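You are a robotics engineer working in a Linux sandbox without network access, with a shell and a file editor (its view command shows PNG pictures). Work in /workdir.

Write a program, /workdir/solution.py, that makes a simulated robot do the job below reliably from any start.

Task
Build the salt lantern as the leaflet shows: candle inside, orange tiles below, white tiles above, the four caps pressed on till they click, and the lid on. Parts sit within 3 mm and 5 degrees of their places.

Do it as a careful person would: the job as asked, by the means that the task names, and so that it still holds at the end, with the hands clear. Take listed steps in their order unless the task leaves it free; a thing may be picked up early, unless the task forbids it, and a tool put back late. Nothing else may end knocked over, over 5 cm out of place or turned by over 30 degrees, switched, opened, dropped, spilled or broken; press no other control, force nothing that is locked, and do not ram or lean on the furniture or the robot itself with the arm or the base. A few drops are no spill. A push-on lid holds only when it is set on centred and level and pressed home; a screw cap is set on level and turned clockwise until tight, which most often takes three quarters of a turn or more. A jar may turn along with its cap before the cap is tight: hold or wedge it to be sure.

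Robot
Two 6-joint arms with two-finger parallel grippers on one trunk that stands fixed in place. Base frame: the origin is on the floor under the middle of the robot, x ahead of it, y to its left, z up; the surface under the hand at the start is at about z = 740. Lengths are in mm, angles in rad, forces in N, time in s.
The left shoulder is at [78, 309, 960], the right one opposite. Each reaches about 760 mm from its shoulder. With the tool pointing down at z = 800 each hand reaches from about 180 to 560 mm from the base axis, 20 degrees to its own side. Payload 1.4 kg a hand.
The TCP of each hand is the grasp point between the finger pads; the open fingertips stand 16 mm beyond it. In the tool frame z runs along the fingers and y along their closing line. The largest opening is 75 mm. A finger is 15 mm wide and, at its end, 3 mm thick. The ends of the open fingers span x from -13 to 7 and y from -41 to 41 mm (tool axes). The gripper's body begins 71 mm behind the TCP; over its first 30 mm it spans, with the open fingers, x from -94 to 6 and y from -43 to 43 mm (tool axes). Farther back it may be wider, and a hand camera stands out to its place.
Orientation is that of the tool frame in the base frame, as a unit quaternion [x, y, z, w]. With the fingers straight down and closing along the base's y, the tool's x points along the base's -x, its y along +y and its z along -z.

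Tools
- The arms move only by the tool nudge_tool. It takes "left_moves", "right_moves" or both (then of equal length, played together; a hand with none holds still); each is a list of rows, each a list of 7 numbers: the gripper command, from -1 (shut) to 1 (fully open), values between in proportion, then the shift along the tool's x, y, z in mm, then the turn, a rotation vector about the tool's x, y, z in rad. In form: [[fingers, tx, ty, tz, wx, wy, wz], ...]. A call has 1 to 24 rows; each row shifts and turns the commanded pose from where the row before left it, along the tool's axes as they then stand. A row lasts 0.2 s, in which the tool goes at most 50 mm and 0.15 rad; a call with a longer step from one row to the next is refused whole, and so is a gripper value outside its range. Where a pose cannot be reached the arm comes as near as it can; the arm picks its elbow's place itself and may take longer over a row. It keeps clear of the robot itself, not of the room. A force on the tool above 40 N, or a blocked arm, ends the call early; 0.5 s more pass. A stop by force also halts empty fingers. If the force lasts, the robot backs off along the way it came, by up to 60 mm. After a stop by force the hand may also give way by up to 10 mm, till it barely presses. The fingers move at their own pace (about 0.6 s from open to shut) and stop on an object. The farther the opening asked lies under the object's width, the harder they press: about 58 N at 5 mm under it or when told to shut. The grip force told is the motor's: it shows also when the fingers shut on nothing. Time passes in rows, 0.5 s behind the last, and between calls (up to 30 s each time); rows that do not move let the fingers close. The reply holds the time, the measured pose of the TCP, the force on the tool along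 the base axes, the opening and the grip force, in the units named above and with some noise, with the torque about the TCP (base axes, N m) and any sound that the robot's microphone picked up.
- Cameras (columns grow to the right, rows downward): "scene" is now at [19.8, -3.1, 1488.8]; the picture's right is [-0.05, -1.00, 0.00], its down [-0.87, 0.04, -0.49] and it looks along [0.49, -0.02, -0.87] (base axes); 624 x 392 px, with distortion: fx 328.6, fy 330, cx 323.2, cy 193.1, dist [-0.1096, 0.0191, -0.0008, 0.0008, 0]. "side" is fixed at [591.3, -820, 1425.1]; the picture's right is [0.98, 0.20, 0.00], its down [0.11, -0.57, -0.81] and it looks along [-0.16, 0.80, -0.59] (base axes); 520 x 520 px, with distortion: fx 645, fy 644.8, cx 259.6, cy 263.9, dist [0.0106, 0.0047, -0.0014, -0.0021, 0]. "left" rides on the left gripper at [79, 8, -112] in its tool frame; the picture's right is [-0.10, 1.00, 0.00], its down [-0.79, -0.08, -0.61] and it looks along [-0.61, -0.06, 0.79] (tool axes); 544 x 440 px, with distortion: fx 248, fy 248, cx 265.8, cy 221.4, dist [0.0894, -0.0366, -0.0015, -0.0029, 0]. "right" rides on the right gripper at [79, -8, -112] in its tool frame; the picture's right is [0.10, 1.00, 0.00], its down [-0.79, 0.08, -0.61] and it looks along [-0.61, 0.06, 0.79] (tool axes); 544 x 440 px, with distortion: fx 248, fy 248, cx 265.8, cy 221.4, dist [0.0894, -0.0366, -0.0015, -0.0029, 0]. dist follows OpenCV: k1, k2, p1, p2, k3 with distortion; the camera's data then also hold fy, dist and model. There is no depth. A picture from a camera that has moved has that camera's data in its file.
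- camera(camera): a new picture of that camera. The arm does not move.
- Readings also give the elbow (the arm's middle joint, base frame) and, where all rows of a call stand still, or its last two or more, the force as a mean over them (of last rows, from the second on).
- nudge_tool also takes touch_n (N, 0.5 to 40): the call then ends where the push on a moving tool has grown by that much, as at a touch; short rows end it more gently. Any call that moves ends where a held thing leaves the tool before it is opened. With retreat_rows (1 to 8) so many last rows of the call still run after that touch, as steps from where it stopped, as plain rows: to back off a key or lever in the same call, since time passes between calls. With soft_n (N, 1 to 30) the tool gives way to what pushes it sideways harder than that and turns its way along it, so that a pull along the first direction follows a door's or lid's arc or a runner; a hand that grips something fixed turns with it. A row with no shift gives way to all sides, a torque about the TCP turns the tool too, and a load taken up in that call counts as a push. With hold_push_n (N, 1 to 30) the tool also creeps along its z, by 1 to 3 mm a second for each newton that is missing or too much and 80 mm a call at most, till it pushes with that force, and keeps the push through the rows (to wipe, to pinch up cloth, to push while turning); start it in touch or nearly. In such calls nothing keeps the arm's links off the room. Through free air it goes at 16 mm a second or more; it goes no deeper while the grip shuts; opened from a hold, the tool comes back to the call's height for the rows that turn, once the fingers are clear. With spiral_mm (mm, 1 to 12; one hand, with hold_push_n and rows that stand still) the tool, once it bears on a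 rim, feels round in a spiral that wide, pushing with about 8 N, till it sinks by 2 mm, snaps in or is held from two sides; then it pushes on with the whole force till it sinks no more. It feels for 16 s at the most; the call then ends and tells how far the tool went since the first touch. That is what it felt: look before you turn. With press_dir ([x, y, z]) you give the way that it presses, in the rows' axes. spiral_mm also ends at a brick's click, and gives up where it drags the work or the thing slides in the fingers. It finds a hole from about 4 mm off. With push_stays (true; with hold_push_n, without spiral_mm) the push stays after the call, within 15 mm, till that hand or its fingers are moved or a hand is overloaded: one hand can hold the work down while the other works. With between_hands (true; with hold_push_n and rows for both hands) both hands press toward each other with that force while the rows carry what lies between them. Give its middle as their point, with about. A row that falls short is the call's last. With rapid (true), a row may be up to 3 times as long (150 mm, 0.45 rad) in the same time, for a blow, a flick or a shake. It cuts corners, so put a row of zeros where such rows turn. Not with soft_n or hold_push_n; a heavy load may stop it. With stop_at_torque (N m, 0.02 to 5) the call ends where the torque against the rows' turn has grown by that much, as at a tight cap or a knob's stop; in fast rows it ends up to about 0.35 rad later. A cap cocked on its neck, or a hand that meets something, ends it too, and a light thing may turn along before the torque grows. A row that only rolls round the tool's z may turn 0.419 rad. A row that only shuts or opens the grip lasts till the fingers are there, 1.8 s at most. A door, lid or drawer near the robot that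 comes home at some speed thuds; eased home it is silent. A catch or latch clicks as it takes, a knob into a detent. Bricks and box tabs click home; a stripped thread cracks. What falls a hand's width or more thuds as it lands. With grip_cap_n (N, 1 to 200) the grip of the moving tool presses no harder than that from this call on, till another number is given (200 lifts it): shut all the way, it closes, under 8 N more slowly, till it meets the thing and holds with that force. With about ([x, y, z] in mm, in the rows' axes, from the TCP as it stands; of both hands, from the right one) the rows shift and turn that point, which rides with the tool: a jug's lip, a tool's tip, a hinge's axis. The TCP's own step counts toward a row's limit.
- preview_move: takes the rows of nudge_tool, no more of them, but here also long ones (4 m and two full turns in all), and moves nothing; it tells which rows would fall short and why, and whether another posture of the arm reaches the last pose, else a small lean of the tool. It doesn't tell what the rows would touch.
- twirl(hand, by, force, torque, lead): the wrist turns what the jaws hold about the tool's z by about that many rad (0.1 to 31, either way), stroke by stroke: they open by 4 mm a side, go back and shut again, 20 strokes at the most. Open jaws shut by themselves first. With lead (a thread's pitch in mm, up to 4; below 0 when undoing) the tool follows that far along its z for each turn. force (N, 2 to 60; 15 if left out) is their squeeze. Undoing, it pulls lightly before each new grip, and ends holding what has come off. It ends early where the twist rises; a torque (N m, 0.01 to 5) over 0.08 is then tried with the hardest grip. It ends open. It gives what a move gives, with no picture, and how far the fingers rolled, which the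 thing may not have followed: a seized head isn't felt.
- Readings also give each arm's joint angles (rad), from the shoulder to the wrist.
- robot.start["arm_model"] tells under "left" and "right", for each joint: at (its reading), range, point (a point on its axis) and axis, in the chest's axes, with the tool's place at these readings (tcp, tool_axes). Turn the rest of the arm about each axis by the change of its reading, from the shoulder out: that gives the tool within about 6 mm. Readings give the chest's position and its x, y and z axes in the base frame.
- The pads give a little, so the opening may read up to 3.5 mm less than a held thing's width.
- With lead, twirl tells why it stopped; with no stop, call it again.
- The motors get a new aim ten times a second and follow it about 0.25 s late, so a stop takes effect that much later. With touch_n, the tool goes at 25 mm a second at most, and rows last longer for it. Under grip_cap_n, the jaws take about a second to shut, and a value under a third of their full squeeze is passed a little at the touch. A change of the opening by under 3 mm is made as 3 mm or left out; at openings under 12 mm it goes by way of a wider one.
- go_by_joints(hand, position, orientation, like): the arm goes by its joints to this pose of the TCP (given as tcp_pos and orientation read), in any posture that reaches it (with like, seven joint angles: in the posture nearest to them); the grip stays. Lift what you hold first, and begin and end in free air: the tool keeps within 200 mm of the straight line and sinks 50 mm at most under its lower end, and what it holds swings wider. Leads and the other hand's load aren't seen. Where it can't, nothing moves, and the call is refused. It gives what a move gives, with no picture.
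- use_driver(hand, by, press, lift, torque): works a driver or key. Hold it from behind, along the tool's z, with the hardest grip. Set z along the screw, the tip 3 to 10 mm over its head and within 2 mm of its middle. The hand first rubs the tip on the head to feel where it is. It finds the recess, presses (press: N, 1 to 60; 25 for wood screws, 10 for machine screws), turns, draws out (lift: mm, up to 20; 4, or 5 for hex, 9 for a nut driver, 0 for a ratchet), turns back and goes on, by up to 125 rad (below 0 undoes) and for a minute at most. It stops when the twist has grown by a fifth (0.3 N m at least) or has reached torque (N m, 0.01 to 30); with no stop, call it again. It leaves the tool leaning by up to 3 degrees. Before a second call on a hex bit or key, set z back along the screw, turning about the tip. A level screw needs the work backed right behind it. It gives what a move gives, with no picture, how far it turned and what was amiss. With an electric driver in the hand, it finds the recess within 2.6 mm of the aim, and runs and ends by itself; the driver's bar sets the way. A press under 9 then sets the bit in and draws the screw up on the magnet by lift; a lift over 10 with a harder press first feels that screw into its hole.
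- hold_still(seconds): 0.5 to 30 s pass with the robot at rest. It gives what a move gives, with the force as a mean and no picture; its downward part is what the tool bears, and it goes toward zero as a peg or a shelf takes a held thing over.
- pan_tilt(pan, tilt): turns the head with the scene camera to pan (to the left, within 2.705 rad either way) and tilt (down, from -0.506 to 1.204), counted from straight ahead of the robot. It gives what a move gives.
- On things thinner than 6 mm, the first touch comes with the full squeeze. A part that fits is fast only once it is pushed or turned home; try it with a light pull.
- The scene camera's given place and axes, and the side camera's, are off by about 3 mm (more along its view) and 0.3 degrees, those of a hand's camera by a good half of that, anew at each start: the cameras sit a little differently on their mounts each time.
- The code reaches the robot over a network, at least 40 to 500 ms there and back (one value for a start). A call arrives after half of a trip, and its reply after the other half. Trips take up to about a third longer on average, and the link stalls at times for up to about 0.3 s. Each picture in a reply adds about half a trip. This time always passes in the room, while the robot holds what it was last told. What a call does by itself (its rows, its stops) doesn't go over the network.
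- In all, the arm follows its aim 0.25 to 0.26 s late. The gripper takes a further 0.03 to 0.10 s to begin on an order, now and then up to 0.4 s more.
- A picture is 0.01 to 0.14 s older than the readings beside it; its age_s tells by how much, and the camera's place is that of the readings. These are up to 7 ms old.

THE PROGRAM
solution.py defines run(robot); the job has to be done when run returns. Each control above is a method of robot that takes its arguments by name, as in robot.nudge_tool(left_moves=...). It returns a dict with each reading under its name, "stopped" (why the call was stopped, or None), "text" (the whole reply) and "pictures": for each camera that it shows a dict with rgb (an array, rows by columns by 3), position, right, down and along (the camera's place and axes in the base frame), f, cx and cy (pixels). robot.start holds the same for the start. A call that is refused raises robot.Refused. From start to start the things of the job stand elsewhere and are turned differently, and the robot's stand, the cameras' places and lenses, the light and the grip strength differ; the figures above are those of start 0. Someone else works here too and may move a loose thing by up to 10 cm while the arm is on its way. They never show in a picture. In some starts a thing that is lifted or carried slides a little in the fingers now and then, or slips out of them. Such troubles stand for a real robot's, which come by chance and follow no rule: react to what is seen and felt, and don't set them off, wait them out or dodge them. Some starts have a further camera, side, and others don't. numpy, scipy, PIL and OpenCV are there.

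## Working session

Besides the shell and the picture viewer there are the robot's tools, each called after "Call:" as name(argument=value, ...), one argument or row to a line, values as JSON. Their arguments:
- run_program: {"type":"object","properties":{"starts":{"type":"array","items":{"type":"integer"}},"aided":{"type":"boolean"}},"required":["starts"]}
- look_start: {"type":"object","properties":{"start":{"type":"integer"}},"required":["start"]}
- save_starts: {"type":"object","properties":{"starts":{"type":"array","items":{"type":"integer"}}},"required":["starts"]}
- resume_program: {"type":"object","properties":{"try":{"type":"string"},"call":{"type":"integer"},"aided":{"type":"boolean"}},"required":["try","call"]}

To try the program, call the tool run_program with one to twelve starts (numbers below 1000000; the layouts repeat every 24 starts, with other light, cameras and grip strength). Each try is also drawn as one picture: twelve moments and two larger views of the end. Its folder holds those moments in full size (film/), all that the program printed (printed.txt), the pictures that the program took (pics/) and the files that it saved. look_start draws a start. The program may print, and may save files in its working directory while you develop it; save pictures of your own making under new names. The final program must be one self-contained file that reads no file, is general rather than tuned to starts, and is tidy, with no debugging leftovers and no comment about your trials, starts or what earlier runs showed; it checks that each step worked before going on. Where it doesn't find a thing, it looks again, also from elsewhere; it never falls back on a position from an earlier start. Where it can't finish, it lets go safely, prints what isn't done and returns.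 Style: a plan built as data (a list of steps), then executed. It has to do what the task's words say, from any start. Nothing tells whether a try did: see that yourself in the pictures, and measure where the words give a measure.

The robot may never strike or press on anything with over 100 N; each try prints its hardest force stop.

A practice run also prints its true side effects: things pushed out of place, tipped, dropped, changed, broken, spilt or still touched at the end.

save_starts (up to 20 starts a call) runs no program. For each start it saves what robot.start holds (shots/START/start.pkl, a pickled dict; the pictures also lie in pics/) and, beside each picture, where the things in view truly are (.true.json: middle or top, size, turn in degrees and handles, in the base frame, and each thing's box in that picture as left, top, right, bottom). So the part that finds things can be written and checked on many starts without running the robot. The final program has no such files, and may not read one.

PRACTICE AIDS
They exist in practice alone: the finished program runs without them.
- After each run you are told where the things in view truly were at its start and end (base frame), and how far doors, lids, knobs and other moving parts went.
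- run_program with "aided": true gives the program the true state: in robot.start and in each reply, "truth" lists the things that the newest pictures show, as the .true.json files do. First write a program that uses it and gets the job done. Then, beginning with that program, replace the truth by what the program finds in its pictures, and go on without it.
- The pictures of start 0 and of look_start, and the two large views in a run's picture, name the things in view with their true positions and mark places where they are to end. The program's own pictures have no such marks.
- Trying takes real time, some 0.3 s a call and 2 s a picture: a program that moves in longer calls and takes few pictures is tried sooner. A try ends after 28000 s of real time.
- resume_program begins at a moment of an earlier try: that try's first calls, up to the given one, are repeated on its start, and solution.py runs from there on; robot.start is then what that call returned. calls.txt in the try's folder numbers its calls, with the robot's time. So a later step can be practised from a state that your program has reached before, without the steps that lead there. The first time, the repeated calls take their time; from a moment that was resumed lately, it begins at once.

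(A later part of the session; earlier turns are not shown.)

Call:
run_program(
  starts=[14,10,12,4],
  aided=true,
)

```text
start 14: the program ran to its end; ended at 751 s after 402 calls; force stops 0; side effects: lantern cap is still touched; picture: runs/014_start14/film.png
truly, at the start (base frame, mm): battery candle middle [514.0, 347.0, 771.0], turned 180.0 degrees; grooved post middle [508.0, 172.0, 822.0], turned 2.0 degrees; grooved post middle [510.0, 102.0, 822.0], turned 2.0 degrees; grooved post middle [580.0, 104.0, 822.0], turned -178.0 degrees; grooved post middle [578.0, 174.0, 822.0], turned -178.0 degrees; orange salt tile middle [360.0, -212.0, 777.0], turned -9.0 degrees; orange salt tile middle [472.0, -270.0, 777.0], turned -9.0 degrees; orange salt tile middle [347.0, -291.0, 777.0], turned -9.0 degrees; orange salt tile middle [459.0, -349.0, 777.0], turned -9.0 degrees; white salt tile middle [478.0, -231.0, 777.0], turned -9.0 degrees; white salt tile middle [353.0, -251.0, 777.0], turned -9.0 degrees; white salt tile middle [466.0, -310.0, 777.0], turned -9.0 degrees; white salt tile middle [341.0, -330.0, 777.0], turned -9.0 degrees; walnut top frame middle [288.0, 86.0, 759.0], turned -116.0 degrees; brass lantern lid middle [493.0, 272.0, 755.0], turned 90.0 degrees; brass cap middle [415.0, -490.0, 748.0], turned -165.0 degrees
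truly, at the end (base frame, mm): battery candle middle [479.0, -47.0, 791.0], turned -180.0 degrees; grooved post middle [433.0, 0.0, 824.0], turned -90.0 degrees; grooved post middle [433.0, -94.0, 824.0], turned 0.0 degrees; grooved post middle [527.0, -94.0, 824.0], turned 90.0 degrees; grooved post middle [527.0, 0.0, 825.0], turned 179.0 degrees; orange salt tile middle [527.0, -48.0, 794.0], turned 91.0 degrees; orange salt tile middle [480.0, -94.0, 793.0], turned -1.0 degrees; orange salt tile middle [480.0, 0.0, 794.0], turned 0.0 degrees; orange salt tile middle [433.0, -47.0, 793.0], turned 90.0 degrees; white salt tile middle [527.0, -48.0, 846.0], turned 90.0 degrees; white salt tile middle [480.0, -94.0, 845.0], turned -1.0 degrees; white salt tile middle [433.0, -47.0, 845.0], turned 90.0 degrees; white salt tile middle [479.0, 0.0, 846.0], turned 0.0 degrees; walnut top frame middle [480.0, -48.0, 878.0], turned -180.0 degrees; brass lantern lid middle [493.0, 272.0, 755.0], turned 90.0 degrees; brass cap middle [530.0, 3.0, 892.0], turned -135.0 degrees
e cap [427.6 -490.1 739.9] right tilt 35 yaw 30 cost 6.5 pinch [0.0 0.0 4.7] t=702
    v128 right ok [ 0.24 -0.16  0.01] 
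      cap steady fit 0.74/38 (3.4:1.3 s2.9) d[0.1 -0.0 0.0 -0.0 0.0 0.0] TRUE [-12.8 0.1 -0.5] tilt 0/0.1
    c383 creep err [0.6 0.4 0.2]  F [-0.8 0.0 -0.5] 
    v129 right ok [ 0.43 -0.38 -0.59] 
      cap steady fit 0.77/39 (3.5:1.1 s0.4) d[0.0 -0.0 -0.0 0.0 0.0 0.0] TRUE [-12.8 -0.0 -0.4] tilt 0/0.1
    c385 grip 0 -> 16.8, tool moved [0.1 0.3 -0.3]
    v130 right ok [ 0.04 -0.28  0.32] 
      cap(held) steady fit 0.62/20 (1.6:1.0 s0.7) d[0.1 -0.0 -0.1 -0.2 0.2 0.2] TRUE [-12.9 -0.0 0.5] tilt 0/0.2
    c387 creep err [0.1 1.0 0.6]  F [-2.2 1.9 1.2] 
    v131 right ok [-0.22 -0.43  0.82] 
      cap(held) steady fit 1.00/21 (2.7:0.0 s0.7) d[0.1 0.0 -0.1 0.0 0.2 -0.0] TRUE [-13.5 -1.0 -0.5] tilt 1/0.6
    v132 right ok [ 0.86 -0.88 -0.22] pos0.59
      cap(held) steady fit 1.00/21 (2.7:0.0 s0.7) d[0.1 0.0 -0.0 0.2 0.2 -0.2] TRUE [-13.9 -1.4 1.1] tilt 1/0.6
    c393 creep err [0.7 -0.4 -0.3] miss [0.3 -0.6 13.7 0.2 0.1 0.0] F [1.6 0.5 0.2] 
    v133 right ok [-0.56  0.76 -0.22] pos0.35
      cap(held) steady fit 0.95/21 (2.5:0.1 s0.5) d[0.0 0.0 -0.0 0.1 0.2 -0.1] TRUE [-13.4 -1.5 1.2] tilt 1/0.4
    c395 creep err [-1.4 -1.1 -3.9] miss [-2.0 -0.2 1.5 0.3 0.6 0.1] F [0.7 1.0 0.2] (0, 0, -1.5)
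    c396 creep err [-0.2 -0.7 0.9] miss [-0.4 -0.4 -0.1 0.2 -0.2 0.0] F [0.3 -1.1 6.3] (0, 0, -6)
    c397 creep err [0.1 -1.8 -0.2] miss [-0.8 -1.6 -1.2 0.1 0.1 -0.2] F [1.0 0.3 12.2] (0, 0, -12)
   !! None ['heard: snap']
    c398 creep err [-1.9 -3.6 -2.8] miss [-3.9 -2.2 -3.9 0.1 1.1 -0.1] F [0.0 0.1 16.1] (0, 0, -17)
    c399 creep err [-4.1 -3.8 -5.7] miss [-5.9 -1.4 -6.8 -0.3 1.5 -0.3] F [0.4 -0.2 21.3] (0, 0, -22)
    c400 creep err [-5.1 -4.9 -11.9] miss [-7.5 -1.7 -13.0 -0.2 2.3 0.1] F [0.2 -0.1 24.7] (0, 0, -27)
    c401 creep err [-5.7 -3.9 -13.4] miss [-7.8 -0.6 -14.6 -0.4 2.7 -0.0] F [-3.1 -0.7 26.7] (0, 0, -32)
    c402 creep err [1.2 0.5 0.1] miss [1.4 -0.1 0.2 0.2 -0.2 -0.1] F [-0.7 -0.3 -1.3] 
TROUBLE the cap didn't click
Traceback (most recent call last):
  File "solution.py", line 1798, in run
    try: build_in(rig,step)
         ~~~~~~~~^^^^^^^^^^
  File "solution.py", line 1749, in new
    r = old(*a, **k)
  File "solution.py", line 1640, in build_in
    action(fitting)
    ~~~~~~^^^^^^^^^
  File "solution.py", line 1553, in press
    raise Trouble(f"the {self.thing.kind} didn't click")
<run_path>.Trouble: the cap didn't click

start 10: the program ran to its end; ended at 609 s after 358 calls; force stops 0; side effects: lantern cap is still touched; picture: runs/014_start10/film.png
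truly, at the start (base frame, mm): battery candle middle [227.0, 327.0, 771.0], turned -108.0 degrees; grooved post middle [476.0, 250.0, 822.0], turned 14.0 degrees; grooved post middle [493.0, 182.0, 822.0], turned 14.0 degrees; grooved post middle [561.0, 199.0, 822.0], turned -166.0 degrees; grooved post middle [544.0, 267.0, 822.0], turned -166.0 degrees; orange salt tile middle [332.0, -184.0, 777.0], turned -3.0 degrees; orange salt tile middle [450.0, -230.0, 777.0], turned -3.0 degrees; orange salt tile middle [328.0, -264.0, 777.0], turned -3.0 degrees; orange salt tile middle [445.0, -310.0, 777.0], turned -3.0 degrees; white salt tile middle [452.0, -190.0, 777.0], turned -3.0 degrees; white salt tile middle [330.0, -224.0, 777.0], turned -3.0 degrees; white salt tile middle [447.0, -270.0, 777.0], turned -3.0 degrees; white salt tile middle [325.0, -304.0, 777.0], turned -3.0 degrees; walnut top frame middle [345.0, 230.0, 759.0], turned -93.0 degrees; brass lantern lid middle [464.0, 393.0, 755.0], turned 140.0 degrees; brass cap middle [220.0, -72.0, 748.0], turned -128.0 degrees
truly, at the end (base frame, mm): battery candle middle [430.0, 3.0, 793.0], turned 164.0 degrees; grooved post middle [383.0, 49.0, 824.0], turned -90.0 degrees; grooved post middle [383.0, -44.0, 824.0], turned 0.0 degrees; grooved post middle [477.0, -44.0, 824.0], turned 90.0 degrees; grooved post middle [477.0, 49.0, 825.0], turned 180.0 degrees; orange salt tile middle [477.0, 3.0, 794.0], turned 90.0 degrees; orange salt tile middle [430.0, -44.0, 793.0], turned 1.0 degrees; orange salt tile middle [430.0, 49.0, 794.0], turned 0.0 degrees; orange salt tile middle [383.0, 2.0, 793.0], turned 90.0 degrees; white salt tile middle [477.0, 2.0, 845.0], turned 91.0 degrees;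 white salt tile middle [429.0, 49.0, 845.0], turned 0.0 degrees; white salt tile middle [430.0, -44.0, 845.0], turned 0.0 degrees; white salt tile middle [383.0, 2.0, 845.0], turned 90.0 degrees; walnut top frame middle [431.0, 3.0, 878.0], turned -90.0 degrees; brass lantern lid middle [464.0, 393.0, 755.0], turned 140.0 degrees; brass cap middle [220.0, -72.0, 748.0], turned -128.0 degrees
.87 -0.7 ] 
## state at call 333 cap
== take cap [424.1 -405.2 739.8] right tilt 30 yaw 30 cost 6.4 pinch [0.0 0.0 4.5] t=561
    v114 right ok [0.98 0.79 1.61] 
      cap steady fit 0.73/38 (3.2:1.4 s2.7) d[0.1 0.1 0.0 -0.0 0.0 0.0] 
    c338 creep err [1.1 -0.1 1.2]  F [0.1 -0.3 0.0] 
    v115 right ok [0.18 1.43 0.15] 
      cap steady fit 0.67/40 (3.1:1.7 s1.8) d[0.0 0.0 0.0 0.0 0.0 -0.0] 
    c340 creep err [1.0 0.3 0.7]  F [0.4 0.6 -0.4] 
    v116 right ok [-0.12  0.36  0.18] 
      cap steady fit 0.68/40 (3.2:1.6 s1.1) d[0.0 -0.0 -0.0 -0.0 0.0 -0.0] 
    c342 grip 0 -> 16.9, tool moved [0.2 0.1 -0.2]
    v117 right ok [ 0.13 -0.2   0.32] 
      cap(held) steady fit 0.61/21 (1.7:1.1 s0.7) d[0.1 0.0 0.1 -0.2 0.1 0.2] 
    c344 creep err [0.8 -0.1 1.0]  F [-2.2 0.1 1.0] 
    v118 right ok [0.55 0.67 0.62] 
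      cap(held) steady fit 1.00/23 (3.0:0.0 s0.8) d[0.1 -0.1 -0.1 0.0 0.3 0.0] 
    v119 right ok [ 0.98 -1.11 -0.7 ] pos0.47
      cap(held) steady fit 0.90/23 (2.7:0.3 s0.5) d[-0.0 -0.0 0.0 -0.1 0.2 0.1] 
    c349 creep err [0.3 0.3 1.9] miss [0.4 0.2 15.9 0.2 0.0 0.1] F [0.0 -1.3 -0.3] 
    v120 right ok [-0.39  0.69 -0.38] pos0.34 pos0.29
      cap(held) steady fit 0.80/23 (2.3:0.6 s0.6) d[0.1 -0.0 -0.1 -0.1 0.2 0.1] 
    c351 creep err [-0.3 -0.1 -4.0] miss [-0.5 0.1 1.4 0.0 0.5 0.0] F [-1.0 0.1 1.1] (0, 0, -1.5)
    c352 creep err [-0.1 0.1 0.5] miss [-0.1 0.2 -0.5 0.1 0.1 0.2] F [-0.6 -0.8 4.8] (0, 0, -6)
    c353 creep err [-0.2 0.6 -1.3] miss [-0.0 0.7 -2.4 0.1 0.4 0.2] F [0.9 0.4 10.7] (0, 0, -12)
   !! None ['heard: snap']
    c354 creep err [-1.8 -1.1 -4.2] miss [-2.4 0.0 -5.3 0.1 0.8 0.4] F [-0.5 -0.5 14.8] (0, 0, -17)
    c355 creep err [-2.6 -2.4 -7.3] miss [-3.9 -0.7 -8.4 0.3 1.4 0.4] F [1.4 1.9 20.8] (0, 0, -22)
    c356 creep err [-4.6 -1.3 -10.7] miss [-5.2 1.2 -11.9 0.1 1.8 0.5] F [-0.9 0.5 23.5] (0, 0, -27)
    c357 creep err [-5.7 -2.7 -15.3] miss [-7.1 0.4 -16.4 0.0 2.3 0.3] F [0.7 1.0 27.7] (0, 0, -32)
    c358 creep err [1.3 0.9 -0.2] miss [1.7 0.1 -0.2 -0.1 -0.2 0.0] F [-1.5 -0.9 -2.8] 
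TROUBLE the cap didn't click
Traceback (most recent call last):
  File "solution.py", line 1798, in run
    try: build_in(rig,step)
         ~~~~~~~~^^^^^^^^^^
  File "solution.py", line 1749, in new
    r = old(*a, **k)
  File "solution.py", line 1640, in build_in
    action(fitting)
    ~~~~~~^^^^^^^^^
  File "solution.py", line 1553, in press
    raise Trouble(f"the {self.thing.kind} didn't click")
<run_path>.Trouble: the cap didn't click

start 12: the program ran to its end; ended at 688 s after 392 calls; force stops 0; side effects: lantern cap is still touched; picture: runs/014_start12/film.png
truly, at the start (base frame, mm): battery candle middle [274.0, 189.0, 771.0], turned -50.0 degrees; grooved post middle [523.0, 173.0, 822.0], turned 0.0 degrees; grooved post middle [523.0, 103.0, 822.0], turned 0.0 degrees; grooved post middle [593.0, 103.0, 822.0], turned -180.0 degrees; grooved post middle [593.0, 173.0, 822.0], turned -180.0 degrees; orange salt tile middle [383.0, -236.0, 777.0], turned -4.0 degrees; orange salt tile middle [500.0, -284.0, 777.0], turned -4.0 degrees; orange salt tile middle [378.0, -316.0, 777.0], turned -4.0 degrees; orange salt tile middle [495.0, -363.0, 777.0], turned -4.0 degrees; white salt tile middle [502.0, -244.0, 777.0], turned -4.0 degrees; white salt tile middle [380.0, -276.0, 777.0], turned -4.0 degrees; white salt tile middle [497.0, -324.0, 777.0], turned -4.0 degrees; white salt tile middle [375.0, -356.0, 777.0], turned -4.0 degrees; walnut top frame middle [398.0, 209.0, 759.0], turned -104.0 degrees; brass lantern lid middle [687.0, 262.0, 755.0], turned -31.0 degrees; brass cap middle [337.0, -11.0, 748.0], turned 86.0 degrees
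truly, at the end (base frame, mm): battery candle middle [481.0, -47.0, 793.0], turned 42.0 degrees; grooved post middle [433.0, -1.0, 824.0], turned -90.0 degrees; grooved post middle [433.0, -94.0, 824.0], turned 0.0 degrees; grooved post middle [527.0, -94.0, 825.0], turned 90.0 degrees; grooved post middle [527.0, 0.0, 824.0], turned 179.0 degrees; orange salt tile middle [527.0, -47.0, 794.0], turned 90.0 degrees; orange salt tile middle [480.0, -95.0, 794.0], turned 0.0 degrees; orange salt tile middle [480.0, 0.0, 793.0], turned 0.0 degrees; orange salt tile middle [433.0, -48.0, 793.0], turned 90.0 degrees; white salt tile middle [480.0, -94.0, 846.0], turned 0.0 degrees; white salt tile middle [433.0, -47.0, 845.0], turned 90.0 degrees; white salt tile middle [527.0, -48.0, 846.0], turned 90.0 degrees; white salt tile middle [480.0, 0.0, 845.0], turned 0.0 degrees; walnut top frame middle [481.0, -47.0, 878.0], turned -90.0 degrees; brass lantern lid middle [687.0, 262.0, 755.0], turned -31.0 degrees; brass cap middle [530.0, -96.0, 892.0], turned 132.0 degrees
-0.29  0.04] rac0.56 bas0.29 hol0.57
      cap steady fit 0.64/39 (2.9:1.7 s1.5) d[0.0 0.0 0.0 -0.0 0.0 -0.1] TRUE [-0.3 -6.4 -0.4] tilt 0/0.0
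    c373 creep err [1.0 -1.1 -1.0]  F [-0.6 0.3 0.7] 
    c374 creep err [-0.1 -0.4 0.0]  F [0.3 -0.3 0.3] 
    v125 right ok [ 0.08 -0.07 -0.21] rac0.59 bas0.32 hol0.60
      cap steady fit 0.71/39 (3.2:1.4 s1.3) d[0.0 0.0 0.0 0.0 0.0 -0.0] TRUE [-0.4 -6.4 -0.4] tilt 0/0.1
    c376 grip 0 -> 16.8, tool moved [0.3 0.3 0.1]
    v126 right ok [ 0.05 -0.1   0.03] rac0.58 bas0.27 hol0.57
      cap(held) steady fit 0.71/20 (1.8:0.8 s1.0) d[0.1 -0.0 0.1 0.0 0.3 -0.1] TRUE [-0.6 -6.0 0.4] tilt 0/0.2
    c378 creep err [-0.2 -0.5 1.0]  F [0.8 0.1 -0.3] 
    v127 right ok [-0.83  0.21 -0.08] bas0.30
      cap(held) steady fit 0.90/20 (2.3:0.2 s0.4) d[-0.1 -0.0 0.0 -0.0 0.2 0.0] TRUE [-1.3 -5.7 -0.6] tilt 0/0.7
    v128 right ok [-0.17  1.04 -0.59] 
      cap(held) steady fit 0.95/20 (2.4:0.1 s0.6) d[0.0 -0.0 -0.1 -0.2 0.2 0.2] TRUE [-3.1 -10.9 0.1] tilt 1/0.7
    c383 creep err [0.5 2.2 0.3] miss [1.8 1.1 14.3 -0.2 0.3 0.4] F [-2.3 -0.4 0.4] 
    v129 right ok [ 0.79 -2.5  -0.04] 
      cap(held) steady fit 0.90/20 (2.3:0.2 s0.6) d[0.0 0.0 -0.0 0.0 0.2 -0.0] TRUE [-3.2 -11.1 0.3] tilt 0/0.4
    c385 creep err [-1.0 0.0 -2.9] miss [-0.9 0.8 2.5 0.1 0.7 0.3] F [0.3 -0.6 0.3] (0, 0, -1.5)
    c386 creep err [0.1 -0.1 1.2] miss [-0.1 -0.1 0.2 -0.1 0.3 0.3] F [0.7 1.5 5.0] (0, 0, -6)
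    c387 creep err [-0.1 -0.6 -0.5] miss [-0.7 -0.3 -1.5 -0.1 0.5 0.4] F [-1.3 -0.2 11.7] (0, 0, -12)
   !! None ['heard: snap']
    c388 creep err [-2.1 -1.6 -2.8] miss [-3.0 0.4 -3.8 0.1 1.0 -0.0] F [-2.0 0.0 16.6] (0, 0, -17)
    c389 creep err [-3.5 -2.1 -5.2] miss [-4.4 1.2 -6.3 0.2 1.4 -0.0] F [-0.6 -0.3 20.5] (0, 0, -22)
    c390 creep err [-4.2 -2.5 -9.6] miss [-5.4 1.5 -10.8 0.5 2.1 -0.1] F [0.2 0.6 23.9] (0, 0, -27)
    c391 creep err [-5.3 -3.3 -12.1] miss [-6.8 1.7 -13.2 0.6 2.3 -0.1] F [0.6 0.7 29.4] (0, 0, -32)
    c392 creep err [1.1 0.7 -0.0] miss [1.3 -0.4 -0.0 -0.1 -0.0 0.2] F [-4.0 -0.8 -1.8] 
TROUBLE the cap didn't click
Traceback (most recent call last):
  File "solution.py", line 1798, in run
    try: build_in(rig,step)
         ~~~~~~~~^^^^^^^^^^
  File "solution.py", line 1749, in new
    r = old(*a, **k)
  File "solution.py", line 1640, in build_in
    action(fitting)
    ~~~~~~^^^^^^^^^
  File "solution.py", line 1553, in press
    raise Trouble(f"the {self.thing.kind} didn't click")
<run_path>.Trouble: the cap didn't click

start 4: the program ran to its end; ended at 754 s after 413 calls; force stops 0; side effects: lantern cap is still touched; picture: runs/014_start4/film.png
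truly, at the start (base frame, mm): battery candle middle [630.0, 192.0, 771.0], turned 63.0 degrees; grooved post middle [522.0, 106.0, 822.0], turned -2.0 degrees; grooved post middle [519.0, 36.0, 822.0], turned -2.0 degrees; grooved post middle [589.0, 33.0, 822.0], turned 178.0 degrees; grooved post middle [592.0, 103.0, 822.0], turned 178.0 degrees; orange salt tile middle [417.0, -307.0, 777.0], turned 8.0 degrees; orange salt tile middle [541.0, -328.0, 777.0], turned 8.0 degrees; orange salt tile middle [428.0, -386.0, 777.0], turned 8.0 degrees; orange salt tile middle [553.0, -408.0, 777.0], turned 8.0 degrees; white salt tile middle [535.0, -289.0, 777.0], turned 8.0 degrees; white salt tile middle [423.0, -346.0, 777.0], turned 8.0 degrees; white salt tile middle [547.0, -368.0, 777.0], turned 8.0 degrees; white salt tile middle [434.0, -425.0, 777.0], turned 8.0 degrees; walnut top frame middle [382.0, 60.0, 759.0], turned -85.0 degrees; brass lantern lid middle [380.0, 282.0, 755.0], turned -22.0 degrees; brass cap middle [320.0, -49.0, 748.0], turned -127.0 degrees
truly, at the end (base frame, mm): battery candle middle [480.0, -98.0, 792.0], turned 2.0 degrees; grooved post middle [433.0, -144.0, 825.0], turned 0.0 degrees; grooved post middle [527.0, -144.0, 824.0], turned 90.0 degrees; grooved post middle [433.0, -50.0, 824.0], turned -90.0 degrees; grooved post middle [527.0, -50.0, 825.0], turned 180.0 degrees; orange salt tile middle [527.0, -97.0, 794.0], turned 91.0 degrees; orange salt tile middle [480.0, -144.0, 793.0], turned 0.0 degrees; orange salt tile middle [433.0, -97.0, 793.0], turned 90.0 degrees; orange salt tile middle [480.0, -50.0, 794.0], turned 0.0 degrees; white salt tile middle [480.0, -144.0, 845.0], turned 0.0 degrees; white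 salt tile middle [527.0, -97.0, 845.0], turned 90.0 degrees; white salt tile middle [480.0, -50.0, 846.0], turned 0.0 degrees; white salt tile middle [433.0, -97.0, 845.0], turned 90.0 degrees; walnut top frame middle [480.0, -97.0, 878.0], turned -90.0 degrees; brass lantern lid middle [380.0, 282.0, 755.0], turned -22.0 degrees; brass cap middle [320.0, -49.0, 748.0], turned -127.0 degrees
.0 0.0 4.5] t=700
    v126 right ok [ 0.06 -0.74  0.78] 
      cap steady fit 0.78/37 (3.5:1.0 s0.5) d[0.1 0.1 -0.0 0.0 0.0 -0.1] 
    c390 creep err [-0.5 1.7 -0.0]  F [-0.1 0.0 0.1] 
    v127 right ok [ 0.7  -0.21  0.99] 
      cap steady fit 0.68/39 (3.2:1.6 s0.7) d[0.0 -0.0 -0.0 0.0 0.0 -0.0] 
    c392 creep err [-1.2 1.6 -0.3]  F [0.5 -0.2 -0.3] 
    c393 creep err [-0.8 1.2 0.2]  F [1.4 0.5 -1.8] 
    c394 creep err [-1.3 0.5 0.5]  F [0.3 -0.3 -0.6] 
    v128 right ok [0.26 0.06 0.33] 
      cap steady fit 0.61/39 (2.8:1.9 s1.1) d[-0.0 -0.0 -0.0 0.0 0.0 0.1] 
    c396 grip 0 -> 16.9, tool moved [1.5 -0.0 1.0]
    v129 right ok [-0.13 -0.16  0.06] 
      cap(held) steady fit 0.65/22 (2.0:1.0 s0.4) d[-0.0 -0.1 -0.1 0.1 -0.1 -0.2] 
    c398 creep err [0.7 0.9 0.1]  F [-0.8 -0.5 0.4] 
    v130 right ok [0.17 0.25 0.12] 
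      cap(held) steady fit 1.00/22 (3.0:0.0 s0.6) d[-0.0 -0.0 -0.0 0.3 0.1 0.1] 
    v131 right ok [ 0.98 -0.49 -0.17] 
      cap(held) steady fit 0.96/22 (2.9:0.1 s0.6) d[-0.0 0.1 -0.0 0.2 0.1 0.2] 
    c404 creep err [0.3 1.3 -2.1] miss [1.2 -0.2 11.8 0.4 0.3 -0.1] F [1.4 0.7 -0.2] 
    v132 right ok [-0.82  1.35 -0.47] ora0.47
      cap(held) steady fit 0.96/22 (2.9:0.1 s0.3) d[-0.0 0.1 0.0 0.1 0.0 0.0] 
    c406 creep err [-1.5 0.8 -4.2] miss [0.6 1.7 1.3 0.5 0.4 -0.0] F [-0.2 0.8 0.3] (0, 0, -1.5)
    c407 creep err [-0.4 1.0 0.9] miss [1.0 0.3 -0.1 -0.1 -0.2 0.1] F [-0.9 0.0 6.6] (0, 0, -6)
    c408 creep err [-0.9 0.9 -0.3] miss [0.9 1.0 -1.3 0.2 0.0 -0.0] F [1.8 1.3 12.4] (0, 0, -12)
   !! None ['heard: snap']
    c409 creep err [-2.3 0.0 -2.7] miss [-0.1 2.6 -3.7 0.7 0.4 0.2] F [-1.3 -1.2 16.0] (0, 0, -17)
    c410 creep err [-4.1 -1.1 -5.4] miss [-1.3 4.5 -6.5 1.1 0.7 0.2] F [0.0 -0.6 22.0] (0, 0, -22)
    c411 creep err [-4.7 -1.4 -10.4] miss [-1.8 5.3 -11.5 1.8 1.1 0.0] F [-1.0 -1.5 24.4] (0, 0, -27)
    c412 creep err [-5.7 -0.9 -12.2] miss [-1.5 6.4 -13.4 2.0 1.3 0.1] F [0.2 -0.2 30.0] (0, 0, -32)
    c413 creep err [0.1 -0.3 -0.2] miss [-0.3 -0.1 -0.2 0.0 -0.0 -0.3] F [-4.1 -2.8 -1.5] 
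TROUBLE the cap didn't click
Traceback (most recent call last):
  File "solution.py", line 1798, in run
    try: build_in(rig,step)
         ~~~~~~~~^^^^^^^^^^
  File "solution.py", line 1749, in new
    r = old(*a, **k)
  File "solution.py", line 1640, in build_in
    action(fitting)
    ~~~~~~^^^^^^^^^
  File "solution.py", line 1553, in press
    raise Trouble(f"the {self.thing.kind} didn't click")
<run_path>.Trouble: the cap didn't click
```

```bash
cd /workdir && wc -l src/*.py && cat src/a_geom.py src/b_shapes.py
```

```text
  175 src/a_geom.py
  189 src/b_shapes.py
  272 src/c_vision.py
  297 src/d_world.py
  214 src/e_motion.py
  152 src/f_survey.py
  135 src/g_plan.py
  126 src/h_hand.py
   92 src/i_run.py
  138 src/z_dev.py
 1790 total
"""Builds the salt lantern: candle, posts, orange and white tiles, frame, caps and lid.

Every part has an edge model. Each picture is fitted with these models, and one Kalman
filter holds the poses of the parts together with the errors of the arms and cameras.
Lengths are in mm, and poses are 4 x 4 matrices in the base frame unless told otherwise.
"""
import functools
import itertools
from dataclasses import dataclass, field, replace
from types import SimpleNamespace

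import cv2
import numpy as np
from scipy.sparse.csgraph import dijkstra
from scipy.spatial import cKDTree
from scipy.spatial.transform import Rotation

TABLE = 740.0
MAT = 1.3                       # the mat hides this much of whatever stands on it
DEG = np.pi / 180
SIDES = {"left": 1, "right": -1}
CORNERS = ((-1, -1), (1, -1), (1, 1), (-1, 1))
X, Y, Z = 0, 1, 2


class Trouble(Exception):
    """A step can't go on the way it was planned."""


# ---------------------------------------------------------------- geometry

def shift(x=0.0, y=0.0, z=0.0):
    pose = np.eye(4)
    pose[:3, 3] = x, y, z
    return pose


def turn(axis, angle):
    """Rotation about X, Y or Z; an array of angles gives an array of poses."""
    angle = np.asarray(angle, float)
    pose = np.zeros(angle.shape + (4, 4)) + np.eye(4)
    i, j = (axis + 1) % 3, (axis + 2) % 3
    pose[..., i, i] = pose[..., j, j] = np.cos(angle)
    pose[..., j, i] = np.sin(angle)
    pose[..., i, j] = -np.sin(angle)
    return pose


def spot(x, y, z, yaw=0.0):
    return shift(x, y, z) @ turn(Z, yaw)


def to_pose(vector):
    """Pose from a shift and a rotation vector."""
    pose = shift(*vector[:3])
    pose[:3, :3] = cv2.Rodrigues(np.array(vector[3:], float))[0]
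    return pose


def to_vector(pose):
    return np.r_[pose[:3, 3], Rotation.from_matrix(pose[:3, :3]).as_rotvec()]


def inverse(pose):
    return np.linalg.inv(pose)


def apply(pose, points):
    return np.asarray(points, float) @ pose[:3, :3].T + pose[:3, 3]


def yaw_of(pose):
    return np.arctan2(pose[1, 0], pose[0, 0])


def lean_of(pose):
    return np.arccos(np.clip(pose[2, 2], -1, 1))


def adjoint(pose):
    """Carries a small motion (shift, turn) from a pose's own axes to its parent's."""
    out = np.zeros((6, 6))
    out[:3, :3] = out[3:, 3:] = pose[:3, :3]
    out[:3, 3:] = np.cross(pose[:3, 3], pose[:3, :3].T).T
    return out


def spread(*values):
    """Six standard deviations, given in mm and degrees."""
    return np.array(values, float) * [1, 1, 1, DEG, DEG, DEG]


def between(start, end, count):
    """Poses along the straight way from start (left out) to end."""
    swing = to_vector(inverse(start) @ end)[3:]
    travel = end[:3, 3] - start[:3, 3]
    return np.array([shift(*travel * t) @ start @ to_pose(np.r_[0, 0, 0, swing * t])
                     for t in np.arange(1, count + 1) / count])


# ---------------------------------------------------------------- kinematics

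DOWN = np.diag([-1.0, 1, -1, 1])
WRIST_TO_TCP = shift(44, 0, 166.3)
UPPER_ARM, FOREARM, WRIST = 264.0, (245.0, 60.0), 74.0
LOWER_LIMITS = np.array([-2.583, -1.535, 0.24, -1.535, 0.035, -2.059])
UPPER_LIMITS = np.array([3.019, 2.059, 3.054, 1.535, 3.106, 2.059])


def pointing(heading, tilt):
    """Tool pointing down, then tilted so that the fingers reach out toward the heading."""
    return turn(Z, heading) @ turn(Y, -tilt) @ DOWN


def links(side, q):
    """Frames of the six joints and of the tool."""
    s, q = SIDES[side], np.moveaxis(np.asarray(q, float), -1, 0)
    steps = (shift(60, 300 * s, 960) @ turn(Z, -s * q[0]),
             shift(20) @ turn(Y, q[1]),
             shift(z=UPPER_ARM) @ turn(Y, q[2] - np.pi / 2),
             shift(FOREARM[0], 0, FOREARM[1]) @ turn(Y, q[3] - np.pi / 2),
             shift(z=-WRIST) @ turn(X, s * (q[4] - np.pi / 2)),
             turn(Z, s * q[5]),
             DOWN @ WRIST_TO_TCP)
    return list(itertools.accumulate(steps, np.matmul))


def tool_pose(side, q):
    return links(side, q)[-1]


def joint_angles(side, pose):
    """Joint angles for one or many tool poses; NaN where a pose is out of reach."""
    s = SIDES[side]
    wrist = pose @ inverse(WRIST_TO_TCP) @ DOWN
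    x, y, z = np.moveaxis(wrist[..., :3, 3] - [60, 300 * s, 960], -1, 0)
    azimuth = np.arctan2(y, x)
    m = turn(Z, -azimuth) @ wrist
    pitch = np.arctan2(m[..., 0, 2], m[..., 2, 2])
    out, up = np.hypot(x, y) - 20 + WRIST * np.sin(pitch), z + WRIST * np.cos(pitch)
    fore = np.hypot(*FOREARM)
    cos = (out ** 2 + up ** 2 - UPPER_ARM ** 2 - fore ** 2) / (2 * UPPER_ARM * fore)
    bend = np.arccos(np.where(abs(cos) <= 1, cos, np.nan))
    shoulder = np.arctan2(out, up) - np.arctan2(fore * np.sin(bend), UPPER_ARM + fore * cos)
    elbow = bend + np.arctan2(FOREARM[1], FOREARM[0])
    return np.stack([-s * azimuth, shoulder, elbow, pitch + np.pi - shoulder - elbow,
                     np.pi / 2 - s * np.arcsin(np.clip(m[..., 1, 2], -1, 1)),
                     s * np.arctan2(m[..., 1, 0], m[..., 1, 1])], -1)


def joint_room(q):
    """How far the joints are from their nearest limit, in rad; -1 if out of reach."""
    return np.nan_to_num(np.minimum(q - LOWER_LIMITS, UPPER_LIMITS - q).min(-1), nan=-1.0)


def joint_twists(side, q):
    """Columns: the tool's motion (about the base's origin) for a turn of each joint."""
    s, frames = SIDES[side], links(side, q)
    axes = np.array([sign * frame[:3, axis] for frame, axis, sign
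                     in zip(frames, (Z, Y, Y, Y, X, Z), (-s, 1, 1, 1, s, s))])
    return np.c_[np.cross([frame[:3, 3] for frame in frames[:6]], axes), axes].T


def joint_torques(twists, point, force):
    """Joint torques (N m) from a force (N) at a point."""
    return twists.T @ np.r_[force, np.cross(point, force)] / 1000


def gravity_torques(side, q, load):
    """Rough joint torques from the arm's own weight and a load (kg) in the fingers."""
    frames, twists = links(side, q), joint_twists(side, q)
    masses = ((1, 1.2, (0, 0, 130)), (2, 1.0, (130, 0, 40)), (3, 0.4, (0, 0, -50)),
              (6, 0.8, (-35, 0, -110)), (6, load, (0, 0, 0)))
    return sum(joint_torques(twists, apply(frames[link], centre), (0, 0, -9.8 * mass))
               * (np.arange(6) <= link) for link, mass, centre in masses)


# ---------------------------------------------------------------- shapes

SOCKET, SOCKET_FLOOR, RECESS_FLOOR, BASE_TOP = 47.0, 15.0, 20.0, 27.0
POST_LENGTH, PIN_TOP, PIN = 117.0, 138.0, 49.0
TILE_HEIGHT, FRAME_HEIGHT, PLUG_HEIGHT = 52.0, 11.0, 6.0
FRAME_SEAT = SOCKET_FLOOR + POST_LENGTH
FRAME_TOP = FRAME_SEAT + FRAME_HEIGHT


def rectangle(a, b, x=0.0, y=0.0):
    return np.array(CORNERS) * [a, b] + [x, y]


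def circle(radius, x=0.0, y=0.0, count=24):
    angles = np.arange(count) * 2 * np.pi / count
    radius *= 1 + (np.pi / count) ** 2 / 3
    return np.c_[x + radius * np.cos(angles), y + radius * np.sin(angles)]


def ring(outline, z):
    points = np.c_[outline, np.full(len(outline), z)]
    return np.stack([points, np.roll(points, -1, 0)], 1)


def uprights(outline, low, high):
    return np.array([[(x, y, low), (x, y, high)] for x, y in outline], float)


def prism(outline, low, high):
    return [ring(outline, low), ring(outline, high), uprights(outline, low, high)]


def box(a, b, low, high, x=0.0, y=0.0):
    return (x - a, y - b, low), (x + a, y + b, high)


def four_ways(a, b, low, high, x, y):
    """A box and its three copies, a quarter turn apart."""
    return [box(a, b, low, high, x, y), box(b, a, low, high, -y, x),
            box(a, b, low, high, -x, -y), box(b, a, low, high, y, -x)]


class Shape:
    """A part in its own axes, with the origin in the middle of its foot.

    edges are what a camera sees of it; boxes and rods (x, y, radius, low, high) are
    what it hides; bulk is the boxes that a hand keeps clear of.
    """

    def __init__(self, colour, edges, boxes=(), rods=(), bulk=None, mass=0.0):
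        self.colour, self.mass = colour, mass
        self.edges = np.concatenate(edges)
        self.boxes = np.array(boxes, float).reshape(-1, 2, 3)
        self.rods = np.array(rods, float).reshape(-1, 5)
        if bulk is None:
            bulk = list(boxes) + [box(r, r, low, high, x, y) for x, y, r, low, high in rods]
        self.bulk = np.array(bulk, float)
        self.low, self.high = self.bulk[:, 0].min(0), self.bulk[:, 1].max(0)
        self.centre = (self.low + self.high) / 2
        self.skin = np.concatenate([box_points(*corners, 11) for corners in self.bulk])

    def edges_from(self, eye):
        """The fixed edges and the outlines that the rods show to an eye."""
        edges = [self.edges]
        for x, y, radius, low, high in self.rods[self.rods[:, 4] - self.rods[:, 3] > 7]:
            away = eye[:2] - (x, y)
            angles = (np.arctan2(away[1], away[0]) + np.array([1, -1])
                      * np.arccos(min(1, radius / (np.linalg.norm(away) + 1e-6))))
            sides = np.c_[x + radius * np.cos(angles), y + radius * np.sin(angles)]
            edges.append(uprights(sides, low + 1, high - 1))
        return np.concatenate(edges)

    def depth(self, eye, rays, skin=0.15):
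        """How far each unit ray from the eye runs before it enters the part."""
        slope = 1 / np.where(abs(rays) < 1e-9, 1e-9, rays)
        a = (self.boxes[:, None, 0] + skin - eye) * slope
        b = (self.boxes[:, None, 1] - skin - eye) * slope
        enter, leave = list(np.minimum(a, b).max(2)), list(np.maximum(a, b).min(2))
        for x, y, radius, low, high in self.rods:
            away = eye[:2] - (x, y)
            flat, along = (rays[:, :2] ** 2).sum(1) + 1e-12, rays[:, :2] @ away
            root = np.sqrt(np.maximum(along ** 2 - flat * (away @ away - (radius - 2 * skin) ** 2), 0))
            a, b = (low + skin - eye[2]) * slope[:, 2], (high - skin - eye[2]) * slope[:, 2]
            enter.append(np.maximum((-along - root) / flat, np.minimum(a, b)))
            leave.append(np.minimum((-along + root) / flat, np.maximum(a, b)))
        enter, leave = np.array(enter), np.array(leave)
        return np.where((enter < leave) & (leave > 0), enter, np.inf).min(0)


def box_points(low, high, gap):
    """Points on the faces of a box."""
    axes = [np.linspace(a, b, int(np.ceil((b - a) / gap)) + 1) for a, b in zip(low, high)]
    points = np.stack(np.meshgrid(*axes), -1).reshape(-1, 3)
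    return points[((points == low) | (points == high)).any(1)]


def base_shape():
    sockets = [rectangle(11.55, 11.55, a * SOCKET, b * SOCKET) for a, b in CORNERS]
    edges = prism(rectangle(69.9, 69.9), 0, BASE_TOP) + [ring(circle(20), BASE_TOP)]
    edges += [ring(circle(20), RECESS_FLOOR - 1)] + [ring(socket, BASE_TOP) for socket in sockets]
    boxes = [box(69.9, 69.9, 0, SOCKET_FLOOR)] + four_ways(5.675, 69.9, 0, BASE_TOP, 64.225, 0)
    boxes += four_ways(24.95, 35.45, 0, BASE_TOP, 44.95, 0) + four_ways(3, 3, 0, BASE_TOP, 17.3, 17.3)
    return Shape("slate", edges, boxes, bulk=[box(70, 70, 0, BASE_TOP)])


def post_shape():
    w, g, d = 10.85, 4.5, 6.0
    outline = [(-w, -w), (w, -w), (w, -g), (d, -g), (d, g), (w, g),
               (w, w), (g, w), (g, d), (-g, d), (-g, w), (-w, w)]
    boxes = [((x0, y0, 0), (x1, y1, POST_LENGTH)) for x0, y0, x1, y1
             in ((-w, -w, d, d), (-w, -w, w, -g), (-w, -w, -g, w), (g, g, w, w))]
    return Shape("walnut", prism(outline, 0, POST_LENGTH) + [ring(circle(2.2, -2, -2, 8), PIN_TOP)],
                 boxes, [(-2, -2, 3, POST_LENGTH, PIN_TOP)],
                 [box(11, 11, 0, POST_LENGTH), box(3, 3, POST_LENGTH, PIN_TOP, -2, -2)], mass=0.04)


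def frame_shape():
    edges = prism(rectangle(63, 63), 0, FRAME_HEIGHT) + prism(rectangle(30, 30), 0, FRAME_HEIGHT)[:2]
    edges += [ring(circle(4.1, a * PIN, b * PIN, 12), FRAME_HEIGHT) for a, b in CORNERS]
    return Shape("walnut", edges, four_ways(16.5, 63, 0, FRAME_HEIGHT, 46.5, 0), mass=0.09)


def lid_shape():
    dots = [ring(circle(2.54, x, y, 8), 7.4) for x, y in circle(22.1, count=12)]
    return Shape("brass", [ring(rectangle(34.9, 34.9), 7.4), ring(circle(9.3), 28.4)] + dots,
                 [box(34.9, 34.9, PLUG_HEIGHT, 7.4), box(29, 29, 0, PLUG_HEIGHT)],
                 [(0, 0, 10, 17, 28.4)], mass=0.2)


def block_shape(colour, a, b, height, mass=0.0):
    return Shape(colour, prism(rectangle(a, b), 0, height), [box(a, b, 0, height)], mass=mass)


SHAPES = {
    "base": base_shape(),
    "holder": block_shape("wood", 65, 65, 28.9),
    "rack": block_shape("wood", 114.9, 84.9, 25),
    "post": post_shape(),
    "orange tile": block_shape("orange", 39.9, 3.7, TILE_HEIGHT, 0.07),
    "white tile": block_shape("white", 39.9, 3.7, TILE_HEIGHT, 0.07),
    "frame": frame_shape(),
    "lid": lid_shape(),
    "candle": Shape("white", [ring(circle(19), 0), ring(circle(19), 43.4)],
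                    rods=[(0, 0, 19, 0, 43.4), (0, 0, 4, 43.4, 50), (0, 0, 3, 50, 56.9)],
                    bulk=[box(19, 19, 0, 44), box(4, 4, 44, 62)], mass=0.04),
    "cap": Shape("brass", [ring(circle(9, count=16), 0), ring(circle(9, count=16), 11.9),
                           ring(circle(4, count=12), 17)],
                 rods=[(0, 0, 9, 0, 11.9), (0, 0, 6.5, 11.9, 14.5), (0, 0, 4, 14.5, 17)],
                 bulk=[box(9, 9, 0, 17)], mass=0.03),
}

# A finger in slices along the tool's z: z, near x, far x, thickness.
FINGER = np.array([(16.5, 6.5, 3, 2.7), (14, 6.7, -7.5, 3.1), (4.6, 7, -17.5, 4.6), (-12.7, 7.7, -30, 7.3),
                   (-51, 8, -56.5, 23.5), (-71, 10, -70, 25)])
FINGER_OUTLINE = np.array([(7.8, 21, -45.6), (7.7, 7.3, -12.75), (6.6, 2.75, 16.65), (5.9, 0.05, 16.5),
                           (-7.5, 0.25, 13.9), (-17.5, 0.7, 4.6), (-37, 1.15, -23.1)])
PALM = (-94, -50, -101), (10, 50, -71)


def fingers_shape(width):
    """The outline that a hand's camera sees of its own fingers."""
    outline = FINGER_OUTLINE + [0, width / 2, 0]
    edges = np.stack([outline[:-1], outline[1:]], 1)
    return Shape("slate", [edges, edges * [1, -1, 1]], [PALM])


def finger_slices(width):
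    """Corner points of each slice of each finger, in the tool's axes."""
    return np.array([[[(x, sign * (width / 2 + y), z) for x in (near, far) for y in (0, thick)]
                      for z, near, far, thick in FINGER] for sign in (1, -1)])


@functools.lru_cache(None)
def hand_spheres(side, width):
    """The hand as spheres (x, y, z, radius) in the tool's axes."""
    points = [box_points(*PALM, 13)]
    for z in (16.5, 14, 9, 3, -4, -12, -21, -31, -41, -51, -61):
        near, far, thick = (np.interp(-z, -FINGER[:, 0], FINGER[:, i]) for i in (1, 2, 3))
        points += [[(x, sign * (width / 2 + y), z)] for sign in (1, -1) for y in (0, thick)
                   for x in np.linspace(far, near, int((near - far) / 9) + 2)]
    points.append([(x, y, z) for x, z in ((10, -60), (10, -66), (10, -77), (10, -90))
                   for y in np.linspace(-40, 40, 13)])
    points = np.concatenate(points)
    camera = np.array([86, 8 * SIDES[side], -121])
    bar = [(*(camera + t * ((-10, 0, -135) - camera)), 7) for t in np.linspace(0.2, 1, 8)]
    wrist = [(-44, 0, z, 42) for z in (-120, -160, -200)]
    return np.r_[np.c_[points, np.zeros(len(points))], [(*camera, 18)], bar, wrist]
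```

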